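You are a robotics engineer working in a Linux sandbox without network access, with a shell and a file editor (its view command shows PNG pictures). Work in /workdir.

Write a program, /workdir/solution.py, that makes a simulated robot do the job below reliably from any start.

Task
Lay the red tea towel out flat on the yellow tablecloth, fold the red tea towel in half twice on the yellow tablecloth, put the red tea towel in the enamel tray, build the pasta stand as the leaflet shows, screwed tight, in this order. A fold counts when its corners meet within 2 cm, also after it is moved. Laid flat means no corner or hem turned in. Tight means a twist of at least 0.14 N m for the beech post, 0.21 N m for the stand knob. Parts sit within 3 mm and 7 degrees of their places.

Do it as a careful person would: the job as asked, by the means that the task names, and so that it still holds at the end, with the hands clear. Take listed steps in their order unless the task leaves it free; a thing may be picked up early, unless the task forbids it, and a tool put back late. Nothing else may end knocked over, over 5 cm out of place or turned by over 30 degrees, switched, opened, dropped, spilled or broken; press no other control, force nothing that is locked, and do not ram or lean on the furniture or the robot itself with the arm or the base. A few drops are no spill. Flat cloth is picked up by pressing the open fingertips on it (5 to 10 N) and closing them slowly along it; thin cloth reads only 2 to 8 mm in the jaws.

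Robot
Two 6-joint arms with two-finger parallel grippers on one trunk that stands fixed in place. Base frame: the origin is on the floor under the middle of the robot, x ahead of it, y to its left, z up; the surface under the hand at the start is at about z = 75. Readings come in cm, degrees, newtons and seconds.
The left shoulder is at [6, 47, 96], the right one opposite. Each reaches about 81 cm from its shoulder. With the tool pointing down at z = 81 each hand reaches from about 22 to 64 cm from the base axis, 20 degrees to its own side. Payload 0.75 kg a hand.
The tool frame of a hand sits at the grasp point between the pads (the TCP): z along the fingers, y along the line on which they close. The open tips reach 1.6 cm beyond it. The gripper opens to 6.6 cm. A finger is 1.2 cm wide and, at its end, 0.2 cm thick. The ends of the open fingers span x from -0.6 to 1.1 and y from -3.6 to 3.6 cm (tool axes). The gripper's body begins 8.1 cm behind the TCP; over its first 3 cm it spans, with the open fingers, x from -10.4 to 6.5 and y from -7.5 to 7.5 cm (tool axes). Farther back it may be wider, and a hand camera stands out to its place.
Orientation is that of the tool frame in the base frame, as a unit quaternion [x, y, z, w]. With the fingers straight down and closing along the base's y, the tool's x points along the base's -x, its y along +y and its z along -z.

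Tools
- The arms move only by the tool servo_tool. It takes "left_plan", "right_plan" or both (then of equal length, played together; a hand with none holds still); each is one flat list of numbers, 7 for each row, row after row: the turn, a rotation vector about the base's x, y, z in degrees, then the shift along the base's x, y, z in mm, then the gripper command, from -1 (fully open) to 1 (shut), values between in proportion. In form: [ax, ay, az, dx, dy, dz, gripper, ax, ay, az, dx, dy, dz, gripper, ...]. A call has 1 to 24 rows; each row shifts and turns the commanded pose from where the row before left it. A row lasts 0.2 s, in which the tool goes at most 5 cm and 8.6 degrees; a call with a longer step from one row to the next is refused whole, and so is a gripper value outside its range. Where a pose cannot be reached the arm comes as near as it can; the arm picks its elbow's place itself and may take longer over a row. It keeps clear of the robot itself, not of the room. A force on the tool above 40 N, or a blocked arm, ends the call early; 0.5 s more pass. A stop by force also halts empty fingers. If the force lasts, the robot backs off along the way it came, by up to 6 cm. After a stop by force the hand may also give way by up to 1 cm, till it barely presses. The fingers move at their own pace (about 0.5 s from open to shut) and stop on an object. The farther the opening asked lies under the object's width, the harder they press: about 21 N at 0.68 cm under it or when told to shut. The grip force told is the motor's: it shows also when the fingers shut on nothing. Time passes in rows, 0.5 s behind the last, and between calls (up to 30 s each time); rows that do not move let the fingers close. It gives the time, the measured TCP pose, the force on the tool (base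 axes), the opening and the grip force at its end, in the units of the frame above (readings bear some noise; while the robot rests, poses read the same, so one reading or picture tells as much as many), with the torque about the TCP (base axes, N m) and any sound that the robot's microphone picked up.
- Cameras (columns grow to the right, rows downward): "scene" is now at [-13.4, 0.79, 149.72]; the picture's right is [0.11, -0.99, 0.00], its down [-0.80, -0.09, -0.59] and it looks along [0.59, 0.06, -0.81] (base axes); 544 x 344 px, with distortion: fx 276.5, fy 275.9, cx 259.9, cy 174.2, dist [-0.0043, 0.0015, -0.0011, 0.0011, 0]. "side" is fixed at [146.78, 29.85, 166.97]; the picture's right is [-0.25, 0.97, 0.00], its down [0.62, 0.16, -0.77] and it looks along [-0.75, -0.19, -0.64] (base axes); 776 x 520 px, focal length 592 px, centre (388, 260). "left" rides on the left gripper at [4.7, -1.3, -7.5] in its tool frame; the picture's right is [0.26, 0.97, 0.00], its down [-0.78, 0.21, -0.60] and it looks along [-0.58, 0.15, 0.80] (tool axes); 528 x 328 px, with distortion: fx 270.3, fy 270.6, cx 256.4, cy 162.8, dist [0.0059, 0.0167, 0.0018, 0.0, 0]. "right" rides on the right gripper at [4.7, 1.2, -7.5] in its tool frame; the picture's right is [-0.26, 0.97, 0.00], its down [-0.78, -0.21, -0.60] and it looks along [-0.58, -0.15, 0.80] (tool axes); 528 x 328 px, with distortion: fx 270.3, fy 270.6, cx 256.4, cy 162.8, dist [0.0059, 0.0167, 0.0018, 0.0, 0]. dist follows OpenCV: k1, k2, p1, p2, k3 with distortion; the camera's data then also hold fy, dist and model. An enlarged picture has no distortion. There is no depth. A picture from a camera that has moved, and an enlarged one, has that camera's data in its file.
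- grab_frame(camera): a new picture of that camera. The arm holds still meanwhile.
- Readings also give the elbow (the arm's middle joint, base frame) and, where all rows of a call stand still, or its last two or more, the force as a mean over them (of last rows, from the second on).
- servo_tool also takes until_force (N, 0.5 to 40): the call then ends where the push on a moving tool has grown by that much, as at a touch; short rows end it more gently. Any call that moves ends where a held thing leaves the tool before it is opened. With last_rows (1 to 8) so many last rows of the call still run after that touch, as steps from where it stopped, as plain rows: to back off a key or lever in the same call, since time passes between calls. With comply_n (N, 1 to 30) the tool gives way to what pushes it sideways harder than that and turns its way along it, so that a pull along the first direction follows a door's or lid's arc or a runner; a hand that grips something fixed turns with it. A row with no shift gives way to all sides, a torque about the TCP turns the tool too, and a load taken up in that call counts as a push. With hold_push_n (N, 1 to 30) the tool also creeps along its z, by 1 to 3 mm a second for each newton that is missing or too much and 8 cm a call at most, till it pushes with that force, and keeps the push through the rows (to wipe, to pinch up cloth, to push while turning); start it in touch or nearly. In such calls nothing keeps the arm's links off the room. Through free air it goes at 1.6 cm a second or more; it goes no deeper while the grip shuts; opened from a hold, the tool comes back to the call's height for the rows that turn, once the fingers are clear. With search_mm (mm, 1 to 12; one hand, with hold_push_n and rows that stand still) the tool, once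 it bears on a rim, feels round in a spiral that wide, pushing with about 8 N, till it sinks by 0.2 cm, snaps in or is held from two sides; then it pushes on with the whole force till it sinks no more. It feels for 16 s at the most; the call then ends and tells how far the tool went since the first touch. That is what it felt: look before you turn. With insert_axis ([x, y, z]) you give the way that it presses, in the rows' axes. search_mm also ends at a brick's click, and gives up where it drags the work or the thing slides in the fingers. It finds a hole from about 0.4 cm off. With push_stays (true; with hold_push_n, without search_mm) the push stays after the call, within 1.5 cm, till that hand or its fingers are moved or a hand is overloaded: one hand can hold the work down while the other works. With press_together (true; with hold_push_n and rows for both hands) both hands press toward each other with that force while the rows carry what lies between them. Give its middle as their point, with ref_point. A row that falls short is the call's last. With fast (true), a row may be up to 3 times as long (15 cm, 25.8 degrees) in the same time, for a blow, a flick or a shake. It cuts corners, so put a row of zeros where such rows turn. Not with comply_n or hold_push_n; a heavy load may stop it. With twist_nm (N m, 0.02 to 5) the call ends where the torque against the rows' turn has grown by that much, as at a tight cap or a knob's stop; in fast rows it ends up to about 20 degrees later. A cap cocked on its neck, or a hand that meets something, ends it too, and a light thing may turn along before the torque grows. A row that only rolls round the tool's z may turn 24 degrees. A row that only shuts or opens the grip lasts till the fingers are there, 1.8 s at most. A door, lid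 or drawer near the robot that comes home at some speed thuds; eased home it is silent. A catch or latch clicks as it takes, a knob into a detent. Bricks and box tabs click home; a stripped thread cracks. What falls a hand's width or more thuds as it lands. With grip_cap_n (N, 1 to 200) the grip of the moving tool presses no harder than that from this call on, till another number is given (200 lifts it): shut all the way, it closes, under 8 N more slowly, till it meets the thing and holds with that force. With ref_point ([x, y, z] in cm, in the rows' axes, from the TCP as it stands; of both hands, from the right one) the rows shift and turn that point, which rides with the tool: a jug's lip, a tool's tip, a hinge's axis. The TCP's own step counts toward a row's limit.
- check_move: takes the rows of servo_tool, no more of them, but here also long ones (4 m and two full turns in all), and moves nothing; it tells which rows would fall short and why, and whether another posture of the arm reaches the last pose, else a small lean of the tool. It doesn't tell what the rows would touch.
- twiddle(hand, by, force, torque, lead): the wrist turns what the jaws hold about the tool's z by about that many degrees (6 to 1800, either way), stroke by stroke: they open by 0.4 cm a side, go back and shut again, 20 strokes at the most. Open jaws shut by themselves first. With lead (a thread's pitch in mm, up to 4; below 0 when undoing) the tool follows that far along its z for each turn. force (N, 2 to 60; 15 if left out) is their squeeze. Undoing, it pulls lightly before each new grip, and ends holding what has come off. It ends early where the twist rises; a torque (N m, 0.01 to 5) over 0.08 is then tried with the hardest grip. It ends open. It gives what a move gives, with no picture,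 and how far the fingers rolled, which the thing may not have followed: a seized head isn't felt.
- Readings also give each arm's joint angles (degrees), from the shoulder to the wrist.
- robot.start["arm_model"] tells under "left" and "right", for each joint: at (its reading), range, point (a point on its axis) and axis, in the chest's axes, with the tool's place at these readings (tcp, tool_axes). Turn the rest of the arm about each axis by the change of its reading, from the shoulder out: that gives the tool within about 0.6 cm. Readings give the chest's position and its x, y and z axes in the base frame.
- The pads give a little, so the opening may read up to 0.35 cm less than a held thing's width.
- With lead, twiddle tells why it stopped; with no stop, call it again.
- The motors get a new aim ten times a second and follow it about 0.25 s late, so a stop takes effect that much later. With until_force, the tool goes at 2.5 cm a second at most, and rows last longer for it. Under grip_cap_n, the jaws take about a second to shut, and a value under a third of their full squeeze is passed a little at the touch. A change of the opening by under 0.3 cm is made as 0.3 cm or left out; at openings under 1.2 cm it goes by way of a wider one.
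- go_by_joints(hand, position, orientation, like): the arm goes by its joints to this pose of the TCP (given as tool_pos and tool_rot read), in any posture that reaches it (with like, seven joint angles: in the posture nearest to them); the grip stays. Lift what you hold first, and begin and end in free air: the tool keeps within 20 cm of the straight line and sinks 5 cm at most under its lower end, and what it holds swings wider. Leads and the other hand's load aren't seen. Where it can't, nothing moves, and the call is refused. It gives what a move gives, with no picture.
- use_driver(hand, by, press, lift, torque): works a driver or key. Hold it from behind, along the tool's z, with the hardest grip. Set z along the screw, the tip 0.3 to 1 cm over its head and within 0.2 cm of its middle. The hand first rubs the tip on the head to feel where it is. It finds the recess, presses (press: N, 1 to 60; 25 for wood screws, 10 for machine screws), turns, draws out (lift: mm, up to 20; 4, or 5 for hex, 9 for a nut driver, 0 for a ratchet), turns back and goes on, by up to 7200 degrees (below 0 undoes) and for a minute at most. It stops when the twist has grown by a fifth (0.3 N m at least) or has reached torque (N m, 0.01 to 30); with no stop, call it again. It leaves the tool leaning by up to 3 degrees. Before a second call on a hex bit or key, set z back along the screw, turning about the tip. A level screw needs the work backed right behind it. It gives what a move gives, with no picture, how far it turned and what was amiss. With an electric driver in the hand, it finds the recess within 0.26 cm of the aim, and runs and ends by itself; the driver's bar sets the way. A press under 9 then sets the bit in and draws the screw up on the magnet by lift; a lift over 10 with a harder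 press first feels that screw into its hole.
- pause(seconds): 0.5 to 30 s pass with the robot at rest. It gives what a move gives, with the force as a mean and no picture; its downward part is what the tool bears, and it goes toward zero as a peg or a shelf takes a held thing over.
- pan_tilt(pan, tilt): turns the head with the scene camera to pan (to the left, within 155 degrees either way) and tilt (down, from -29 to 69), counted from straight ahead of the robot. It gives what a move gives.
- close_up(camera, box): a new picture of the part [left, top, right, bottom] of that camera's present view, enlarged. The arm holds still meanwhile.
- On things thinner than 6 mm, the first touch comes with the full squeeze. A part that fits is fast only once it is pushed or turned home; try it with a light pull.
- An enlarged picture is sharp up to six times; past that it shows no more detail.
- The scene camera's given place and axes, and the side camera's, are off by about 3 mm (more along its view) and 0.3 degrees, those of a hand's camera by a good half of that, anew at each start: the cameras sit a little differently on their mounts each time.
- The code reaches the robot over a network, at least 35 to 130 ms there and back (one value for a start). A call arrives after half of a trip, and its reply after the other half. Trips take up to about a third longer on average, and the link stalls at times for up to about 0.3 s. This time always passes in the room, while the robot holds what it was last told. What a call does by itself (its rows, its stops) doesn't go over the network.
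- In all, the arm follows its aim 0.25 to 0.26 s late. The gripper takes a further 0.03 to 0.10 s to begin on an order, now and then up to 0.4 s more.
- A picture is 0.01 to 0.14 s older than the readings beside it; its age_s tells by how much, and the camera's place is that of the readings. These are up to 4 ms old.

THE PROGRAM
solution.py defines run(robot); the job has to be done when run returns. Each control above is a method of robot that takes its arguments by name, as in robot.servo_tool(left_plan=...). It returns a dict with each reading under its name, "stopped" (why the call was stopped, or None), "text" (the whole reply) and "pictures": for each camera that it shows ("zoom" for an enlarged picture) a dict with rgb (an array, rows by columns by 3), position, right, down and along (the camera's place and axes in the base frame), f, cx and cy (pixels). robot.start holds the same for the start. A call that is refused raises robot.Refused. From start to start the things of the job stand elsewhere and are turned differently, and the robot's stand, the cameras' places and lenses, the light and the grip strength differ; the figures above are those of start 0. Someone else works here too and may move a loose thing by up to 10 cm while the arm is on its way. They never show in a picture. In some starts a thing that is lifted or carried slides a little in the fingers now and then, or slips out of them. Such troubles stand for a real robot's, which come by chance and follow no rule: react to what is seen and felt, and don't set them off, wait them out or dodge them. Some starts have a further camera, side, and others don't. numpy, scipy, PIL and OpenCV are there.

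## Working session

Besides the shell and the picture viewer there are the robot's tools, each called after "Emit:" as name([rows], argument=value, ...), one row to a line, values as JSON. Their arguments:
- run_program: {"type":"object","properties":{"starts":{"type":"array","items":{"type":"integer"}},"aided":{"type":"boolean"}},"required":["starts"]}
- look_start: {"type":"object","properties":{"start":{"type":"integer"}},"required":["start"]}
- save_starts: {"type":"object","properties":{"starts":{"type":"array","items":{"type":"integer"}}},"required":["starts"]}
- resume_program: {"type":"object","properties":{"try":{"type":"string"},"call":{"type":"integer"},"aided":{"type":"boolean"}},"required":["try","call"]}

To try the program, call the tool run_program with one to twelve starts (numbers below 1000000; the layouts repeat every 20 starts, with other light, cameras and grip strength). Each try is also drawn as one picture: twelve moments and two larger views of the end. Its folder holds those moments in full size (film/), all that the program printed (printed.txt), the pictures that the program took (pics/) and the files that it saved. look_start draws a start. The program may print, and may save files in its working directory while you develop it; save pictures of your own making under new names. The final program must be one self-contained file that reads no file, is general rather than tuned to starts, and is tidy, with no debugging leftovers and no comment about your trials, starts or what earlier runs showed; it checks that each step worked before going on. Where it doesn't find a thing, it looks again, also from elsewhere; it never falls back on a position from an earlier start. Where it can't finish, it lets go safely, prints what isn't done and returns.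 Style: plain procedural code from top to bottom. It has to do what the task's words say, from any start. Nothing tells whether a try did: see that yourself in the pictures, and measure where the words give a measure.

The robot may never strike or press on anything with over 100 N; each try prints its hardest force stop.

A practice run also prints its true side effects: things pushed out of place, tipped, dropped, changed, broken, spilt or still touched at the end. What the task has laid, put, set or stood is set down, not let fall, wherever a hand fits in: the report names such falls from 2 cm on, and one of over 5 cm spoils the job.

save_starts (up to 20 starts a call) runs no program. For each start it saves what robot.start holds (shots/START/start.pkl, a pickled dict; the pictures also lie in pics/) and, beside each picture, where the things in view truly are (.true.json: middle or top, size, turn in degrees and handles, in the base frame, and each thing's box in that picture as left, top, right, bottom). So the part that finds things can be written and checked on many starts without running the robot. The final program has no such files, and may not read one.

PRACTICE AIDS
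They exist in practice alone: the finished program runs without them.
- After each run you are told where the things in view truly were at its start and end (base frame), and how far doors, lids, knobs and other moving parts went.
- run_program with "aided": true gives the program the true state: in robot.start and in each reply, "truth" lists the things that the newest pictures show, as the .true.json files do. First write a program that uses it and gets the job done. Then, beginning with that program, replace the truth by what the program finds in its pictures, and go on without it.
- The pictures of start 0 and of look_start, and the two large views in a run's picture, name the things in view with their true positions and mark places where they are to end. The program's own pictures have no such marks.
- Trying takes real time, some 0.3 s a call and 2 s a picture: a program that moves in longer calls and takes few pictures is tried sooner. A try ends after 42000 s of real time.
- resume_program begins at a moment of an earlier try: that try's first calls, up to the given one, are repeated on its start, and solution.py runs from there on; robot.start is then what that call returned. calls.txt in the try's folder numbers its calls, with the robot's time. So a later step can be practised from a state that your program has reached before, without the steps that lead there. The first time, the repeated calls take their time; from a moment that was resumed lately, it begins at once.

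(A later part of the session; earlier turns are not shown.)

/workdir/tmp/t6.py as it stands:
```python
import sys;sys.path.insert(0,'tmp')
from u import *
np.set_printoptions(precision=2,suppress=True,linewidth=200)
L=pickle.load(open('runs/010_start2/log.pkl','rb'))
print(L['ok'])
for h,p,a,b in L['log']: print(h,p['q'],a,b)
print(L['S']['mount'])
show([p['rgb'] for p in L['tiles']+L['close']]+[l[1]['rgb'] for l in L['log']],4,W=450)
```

```bash
cd /workdir && ls && ls src tmp | head -80 && cat mk.sh build.py && du -sh runs && df -h . | tail -1
```

```text
bs.py
build.py
fc.sh
fl.sh
fq.sh
fs.sh
lg.sh
lr.sh
mk.sh
pics
runs
shots
solution.py
solution_163_dev.bak
src
st.sh
start0
tl.sh
tmp
src:
_e.py
cloth.py
core.py
dev.py
e1.py
e10.py
e11.py
e12.py
e13.py
e14.py
e15.py
e16.py
e17.py
e18.py
e19.py
e2.py
e20.py
e21.py
e22.py
e23.py
e24.py
e25.py
e26.py
e27.py
e28.py
e29.py
e3.py
e30.py
e31.py
e32.py
e33.py
e34.py
e35.py
e36.py
e37.py
e38.py
e39.py
e4.py
e40.py
e41.py
e42.py
e43.py
e44.py
e45.py
e46.py
e47.py
e48.py
e49.py
e5.py
e50.py
e51.py
e52.py
e53.py
e54.py
e55.py
e56.py
e57.py
e58.py
e6.py
e7.py
e8.py
e9.py
exp1.py
exp2.py
main.py
parts.py
s1.py
s10.py
s2.py
s3.py
s4.py
s5.py
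s6.py
s7.py
s8.py
s9.py
stand.py
t1.py
t2.py
#!/bin/sh
# mk.sh EXP [cp]: x.py + exp
cat src/x.py src/$1.py > src/_e.py && python3 build.py _e ${2:-runs/011_start0/cp_cal.pkl}
import sys,zlib,base64,pickle,os,ast,collections
# build.py [exp [checkpoint.pkl]]; without arguments the final, stripped program
parts=['core','vision','parts','cloth','towel','stand','main']
s=''.join(open(f'src/{p}.py').read() for p in parts if os.path.exists(f'src/{p}.py'))
names=[n for b in ast.parse(s).body for n in ([b.name] if hasattr(b,'name') else [x.id for t in b.targets for x in ast.walk(t) if isinstance(x,ast.Name)] if isinstance(b,ast.Assign) else [])]
dup=[n for n,c in collections.Counter(names).items() if c>1]; assert not dup,dup
DEBUG=set('log hs sz sv tp tw errs text text2 checkpoint peek keep dump'.split())
def strip(s):
    lines=s.split('\n'); drop=set(); kept=set()
    for n in ast.walk(ast.parse(s)):
        if isinstance(n,ast.stmt):
            dbg=isinstance(n,ast.Expr) and isinstance(n.value,ast.Call) and getattr(n.value.func,'id','') in DEBUG or ast.unparse(n)=="S['span'] = span"
            if dbg:
                drop|=set(range(n.lineno,n.end_lineno+1))
                for c in ast.walk(n):
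                    if isinstance(c,ast.Call) and getattr(c.func,'id','') in ('call','look','move','shift','follow','grip','roll'): print('ACTION in debug line',n.lineno,lines[n.lineno-1])
            else: kept.add(n.lineno)
    assert not drop&kept,[lines[k-1] for k in drop&kept]
    s='\n'.join(l for k,l in enumerate(lines,1) if k not in drop)
    left=[n.lineno for n in ast.walk(ast.parse(s)) if isinstance(n,ast.Call) and getattr(n.func,'id','') in DEBUG]
    assert not left,[s.split('\n')[k-1] for k in left]
    return s
if len(sys.argv)>1:
    st=''
    if len(sys.argv)>2:
        raw=open(sys.argv[2],'rb').read();st=base64.b64encode(zlib.compress(raw)).decode();print('call',pickle.loads(raw)['calls'])
    s+=open('src/dev.py').read()+f'STATE={st!r}\n'+open(f'src/{sys.argv[1]}.py').read()
else: s=strip(s); print(s.count('\n'),'lines')
open('solution.py','w').write(s);compile(s,'solution.py','exec')
5.8G	runs
/dev/vda        252G  7.5G   74G  10% /
```

```bash
cd /workdir && wc -l src/*.py
```

```text
    92 src/_e.py
   171 src/cloth.py
   417 src/core.py
    58 src/dev.py
    34 src/e1.py
    30 src/e10.py
    36 src/e11.py
    31 src/e12.py
    25 src/e13.py
    21 src/e14.py
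    37 src/e15.py
    42 src/e16.py
    22 src/e17.py
    49 src/e18.py
    43 src/e19.py
    28 src/e2.py
    27 src/e20.py
    26 src/e21.py
     5 src/e22.py
    14 src/e23.py
     7 src/e24.py
     9 src/e25.py
     5 src/e26.py
    17 src/e27.py
     8 src/e28.py
    11 src/e29.py
    33 src/e3.py
    15 src/e30.py
    16 src/e31.py
     6 src/e32.py
    20 src/e33.py
     8 src/e34.py
    15 src/e35.py
     4 src/e36.py
     7 src/e37.py
    71 src/e38.py
    12 src/e39.py
    40 src/e4.py
     5 src/e40.py
    11 src/e41.py
     8 src/e42.py
    15 src/e43.py
     4 src/e44.py
     7 src/e45.py
     8 src/e46.py
     6 src/e47.py
    18 src/e48.py
    24 src/e49.py
    71 src/e5.py
    26 src/e50.py
    23 src/e51.py
    34 src/e52.py
    19 src/e53.py
     8 src/e54.py
     8 src/e55.py
     9 src/e56.py
    18 src/e57.py
    15 src/e58.py
    56 src/e6.py
    24 src/e7.py
    23 src/e8.py
    25 src/e9.py
    35 src/exp1.py
    26 src/exp2.py
    41 src/main.py
   225 src/parts.py
    13 src/s1.py
     5 src/s10.py
     8 src/s2.py
    27 src/s3.py
     8 src/s4.py
    16 src/s5.py
    14 src/s6.py
    44 src/s7.py
    11 src/s8.py
    10 src/s9.py
   695 src/stand.py
     5 src/t1.py
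    15 src/t2.py
    29 src/t3.py
    26 src/t4.py
    27 src/t5.py
   841 src/towel.py
   355 src/vision.py
    72 src/x.py
  4525 total
```

```bash
cd /workdir && tail -n +73 src/_e.py > src/t6.py && cat src/t6.py && cat src/x.py src/dev.py src/main.py && ls runs | sed 's/_start.*//' | sort -u | tr '\n' ' ' && ls tmp | tr '\n' ' '
```

```text
LIMIT = 4500
K = START % 20
_attempt = attempt
def attempt(step, *a, tries=3):
    if step is fold_and_stow:
        try: step(); log('PASS ok')
        except (Failed, TimeoutError) as e: log('PASS failed', e)
        errs('PASS'); let_down(); sz('end', vec(*truth('tea towel')['centre']), 11)
        return
    return _attempt(step, *a, tries=5 if step is lay_flat else tries)
_see_layers = see_layers
def see_layers(corner, inward, beside, fold):
    c, short, over = r = _see_layers(corner, inward, beside, fold)
    t = tc(); t = t[np.sort(np.argsort(np.linalg.norm(t - c, axis=1))[:2 * fold])]
    if fold == 1: t = t[np.argsort(t[:, 2])]
    log('OVERLAP %d short %4.1f over %4.1f' % (fold, short, over), 'in', ((t - c) @ inward).round(1), 'side', ((t - c) @ beside).round(1), 'z', (t - c)[:, 2].round(1), 'W%.1f' % max(norm(a - b) for a in t for b in t))
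    return r
_even_up = even_up
def even_up(*a):
    log('EVEN', a, _even_up(*a)); return True
OFF = vec(0.4, 0.25, 0)
def tc():
    t = truth('tea towel'); c = np.array(t['own_corners'])[[1, 2, 3, 0]] + OFF
    return c
def tw(name, seen=None, side=False):
    if side: sv(name)
    try:
        t = truth('tea towel'); c = tc()
        log(name, *[' '.join(f'{v:.1f}' for v in p) + ' |' for p in c], 'open', t['lies_open'], 'top', t['top_z'], '' if seen is None else 'seen ' + ' '.join('-' if p is None else '(%.1f %.1f)' % tuple((p[0] if isinstance(p, tuple) else p)[:2]) for p in seen))
    except Exception as e: log(name, 'no truth', seen)
def errs(name, pairs=((0, 1), (3, 2), (0, 3), (1, 2), (0, 2), (1, 3))):
    t = tc(); log('   ERR', name, *[f"{a}{b}:{np.linalg.norm(t[a] - t[b]):.1f}({(t[a] - t[b])[0]:.1f},{(t[a] - t[b])[1]:.1f})" for a, b in pairs])
def sv(name):
    if not S.get('noside'):
        try: dump(f"pic_{S['calls']+1:04d}_{name}_s", call('close_up', camera='side', box=[330, 130, 690, 371])['pictures']['zoom']['rgb'])
        except Exception as e: log(e)
def hs(name=''):
    log('   ', name, *[f"{h} {tips(h).round(1)} t{np.degrees(pose(h)[1][2, 1]):.2f} o{S['opening'][h]} F{S['force'][h].round(1)}" for h in S.get('hs', HANDS)])
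def fresh(robot):
    old = pickle.loads(zlib.decompress(base64.b64decode(STATE)))
    setup(robot); mount_cameras(robot.start)
    for k in ('errors', 'mount', 'parts'): S[k] = old[k]
    follow(lines({'left': [(shoulder('left') + vec(27, 12, 3), tool(20))], 'right': [(shoulder('right') + vec(22, 33, 3), tool(50))]}, 4.5)); point_head(8, 50)
def again(robot, calls):
    # resume at any call: calibration from the stored state, readings from robot.start
    resume(robot); note(robot.start); S['calls'] = calls
    for h in HANDS:
        S['slack'][h] = np.zeros(6); S['grip'][h] = 0 if S['opening'][h] < 1.5 else S['opening'][h]
def tp(name):
    if name == 'rod':
        h = truth('hub'); rods = [o for o in S['truth'] if 'rod' in o['name'] and o['centre'][2] > 80]
        return h and log('   rods', *[f"{bearing(vec(*o['centre']) - h['centre']):.0f}:{ROD + FACE - apart(o['centre'], h['centre']):.2f}/{o['tilt']}" for o in rods])
    for o in S['truth']:
        if name in o['name']: log('   true', o['name'], np.array(o['centre']) + OFF, {k: v for k, v in o.items() if k not in ('name', 'centre', 'size', 'box')})
def sz(name, p, r=15):
    try:
        c = prepared(call('grab_frame', camera='side')['pictures']['side']) if 'side' not in S['lens'] else S['lens']['side']
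        S['lens']['side'] = c; u = project(c, p); w = max(r * c['f'] / norm(p - c['eye']), 44)
        dump(f"pic_{S['calls']+1:04d}_{name}_s", call('close_up', camera='side', box=[int(u[0] - 1.49 * w), int(u[1] - w), int(u[0] + 1.49 * w), int(u[1] + w)])['pictures']['zoom']['rgb'])
    except Exception as e: log(e)
def text(r): log('   |', ' '.join(l for l in r['text'].split('\n') if not any(k in l for k in ('_tool_', 'elbow', 'joint', 'chest', 'head pan', 'time_s', 'right_')))[:600])
def errs(name):
    t = tc(); d = {(a, b): t[a] - t[b] for a, b in ((0, 1), (3, 2), (0, 3), (1, 2), (0, 2), (1, 3))}
    d = {k: v for k, v in d.items() if norm(v) < 12}; w = max([norm(v) for v in d.values()] + [0]); name += " W%.1f" % w; d = {k: v for k, v in d.items() if len(d) < 6 or k[0] == 0}
    if d: log('   ERR', name, *[f"{a}{b}:{norm(v):.1f}({v[0]:.1f},{v[1]:.1f},{v[2]:.1f})" for (a, b), v in d.items()])
def film(*names):
    global tw
    tw0 = tw
    def tw(name, *a):
        tw0(name, *a)
        if name in names: look('scene', box_corners((18, 42), (11, 47), (TABLE - 3, TABLE + 3)))
import os
try: START = int(os.getcwd().split('start')[-1])
except ValueError: START = 0
def peek(on):
    if on: look('left')
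def views(corner, yaw):
    # the corner stack from two sides
    for a in (-50, -110):
        R = tool(yaw + a); p = at_height(corner, TABLE + 6.5) + 0.0 * heading(yaw + a)
        travel({'left': fingertips('left', p, 5, yaw + a, 0)}, TABLE + 7, opening=OPEN); look('left'); tw('before')
_run = run
def run(robot):
    try: _run(robot)
    except Exception as e: log('CRASH', traceback.format_exc() if 'time limit' not in str(e) else e); print('CRASH', str(e)[:80])
_tp = tp
def tp(name):
    _tp(name)
    if name in ('rod', 'knob'):
        try:
            t = [truth(n)['yaw'] for n in ('foot', 'post', 'hub', 'knob')]; log('   TURNS', *[round(wrap(b - a)) for a, b in zip(t, t[1:])])
        except Exception as e: log('   TURNS ?', repr(e)[:40], truth('knob') and list(truth('knob')))


import pickle, base64, zlib, traceback, time
np.set_printoptions(precision=2, suppress=True, linewidth=200)
T0 = time.time()
def log(*a):
    with open('log.txt', 'a') as f:
        print(f"[{S.get('reply', {}).get('time_s', 0):.0f}#{S.get('calls', 0)} {time.time()-T0:.0f}]", *[round(x, 2) if isinstance(x, float) else x for x in a], file=f)
def lean_copy(x):
    if isinstance(x, dict):
        return {k: lean_copy(v) for k, v in x.items() if k not in ('robot', 'pictures', 'truth') and not isinstance(k, tuple) and not (k == 'rgb' and 'eye' in x)}
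    if isinstance(x, list): return [lean_copy(v) for v in x]
    return x
def checkpoint(name):
    pickle.dump(lean_copy(S), open(f'cp_{name}.pkl', 'wb')); log('checkpoint', name)
def dump(name, x):
    pickle.dump(x, open(name + '.pkl', 'wb'))
LIMIT = 900
_call = call
def call(name, **args):
    if time.time() - T0 > LIMIT: checkpoint('limit'); raise RuntimeError('time limit')
    r = _call(name, **args)
    S['calls'] = S.get('calls', 0) + 1
    if 'truth' in r: S['truth'] = r['truth']
    if r.get('stopped'): log('  stopped:', name, str(r['stopped'])[:150])
    return r
def truth(name=None):
    t = S['truth']; t = t['things'] if isinstance(t, dict) else t
    return t if name is None else next((o for o in t if name in o['name']), None)
def resume(robot):
    if not STATE: return False
    S.clear(); S.update(pickle.loads(zlib.decompress(base64.b64decode(STATE)))); S['robot'] = robot
    S.setdefault('held', {}); S.setdefault('built', []); S.setdefault('filled', []); S.setdefault('strays', set()); S.setdefault('misled', {}); S.setdefault('aim', {h: forward(h, S['q'][h] + S['slack'][h])[1] for h in HANDS})
    return True
def keep(name, pic):
    dump(f"pic_{S['calls']:04d}_{name}", {k: v for k, v in pic.items() if not isinstance(k, tuple)})
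    return pic
_look = look
def look(camera, *a, **k):
    return keep(camera, _look(camera, *a, **k))
_follow = follow
def follow(ways, *a, **k):
    before = {h: (S['q'][h].copy(), S['slack'][h].copy()) for h in ways}
    r = _follow(ways, *a, **k)
    with open('moves.pkl', 'ab') as f:
        pickle.dump((S['calls'], before, {h: np.array(w) for h, w in ways.items()}, {h: (S['q'][h], S['slack'][h], S['force'][h], r[h + '_moment']) for h in ways}, k), f)
    return r
def text2(r):
    for l in r['text'].split('\n'):
        if any(k in l.lower() for k in ('sound', 'click', 'crack', 'thud', 'heard')): log('   |', l[:200])
def begin(robot, hands=HANDS):
    if resume(robot): return
    setup(robot); mount_cameras(robot.start); survey()
    log({k: v[0] for k, v in S['parts'].items()})
    for hand in hands:
        r = calibrate(hand, VIEWS[hand]); log(hand, len(r) // 6, S['errors'][hand], float(np.sqrt((r ** 2).mean())))
        park(hand)
    checkpoint('cal')


# ---------------------------------------------------------------- the job

def get_ready():
    """Finds the stand's parts, and learns from looking at them where each arm truly is."""
    mount_cameras(S["robot"].start)
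    survey()
    for hand in HANDS:
        calibrate(hand, VIEWS[hand])
        log(hand, S['errors'][hand])
        park(hand)
    checkpoint('cal')


def give_up():
    """Sets down what the hands hold, and takes them clear."""
    for hand in HANDS:
        try:
            if S["grip"][hand] < S["opening"][hand] - 0.08 and tips(hand)[2] > TABLE + 2 and S["held"].get(hand, [""])[0] != "stand":
                shift(hand, (TABLE + 2 - tips(hand)[2]) * UP, until_force=12)
            let_go(hand, width=OPEN)
            park(hand, height=min(pose(hand)[0][2] + 6, TABLE + 40))
        except Failed as problem:
            print(f"The {hand} hand stays where it is: {problem}.")


def run(robot):
    setup(robot)
    steps = {get_ready: "finding the things", tidy_towel: "laying the towel flat, folding it twice and putting it in the tray", build_stand: "building the pasta stand"}
    for step, what in list(steps.items()):
        try:
            step()
            del steps[step]
        except Failed as problem:
            log('FAILED', problem); checkpoint('failed')
            print(f"Gave up {what}, because {problem}.")
            give_up()
        if get_ready in steps:
            break
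    print(f"Not done: {'; '.join(steps.values())}." if steps else "The folded towel is in the tray and the pasta stand is built.")
002 003 004 005 006 007 008 009 010 011 012 013 014 015 016 017 018 019 020 021 022 023 024 025 026 027 028 029 030 031 032 033 034 035 036 037 038 039 040 041 042 043 044 045 046 047 048 049 050 051 052 053 054 055 056 057 058 059 060 061 062 063 064 065 066 067 068 069 070 071 072 073 074 075 076 077 078 079 080 081 082 083 084 085 086 087 088 089 090 091 092 093 094 095 096 097 098 099 100 101 102 103 104 105 106 107 108 109 110 111 112 113 114 115 116 117 118 119 120 121 122 123 124 125 126 127 128 129 130 131 132 133 134 135 136 137 138 139 140 141 142 143 144 145 146 147 148 150 151 152 153 154 155 156 157 158 159 160 161 162 163 L.py a.png a1.py a2.py addpat.py b.png bt.py cp.pkl d1.py d2.py d2x.py d3.py d4.py dr.py dry.py e.py e1.py e25a.py e25b.py e25c.py e25d.py ed.py err0.pkl err4.pkl f2.py g1.py ga.py h1.py hc.py m.png m1.png m2.png mont.py mv.py names.py nl.py o.txt ol.py p.py p1.py ph.py ph2.py pj.py pk.py pnp0.py q1.py q2.py q3.py r1.py sd.py sp.py src_148 st.py st2.py stand_old.py sw.py t1.py t10.py t11.py t12.py t13.py t14.py t15.py t16.py t17.py t18.py t19.py t2.py t20.py t21.py t22.py t23.py t3.py t30.py t31.py t4.py t5.py t6.py t7.py t8.py t9.py towel_072.py towel_083.py towel_094.py towel_138.py towel_T1.py towel_T2.py towel_old.py tr.py trx.py tt.py tv.sh u.py v.py vv.py z.py 
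```

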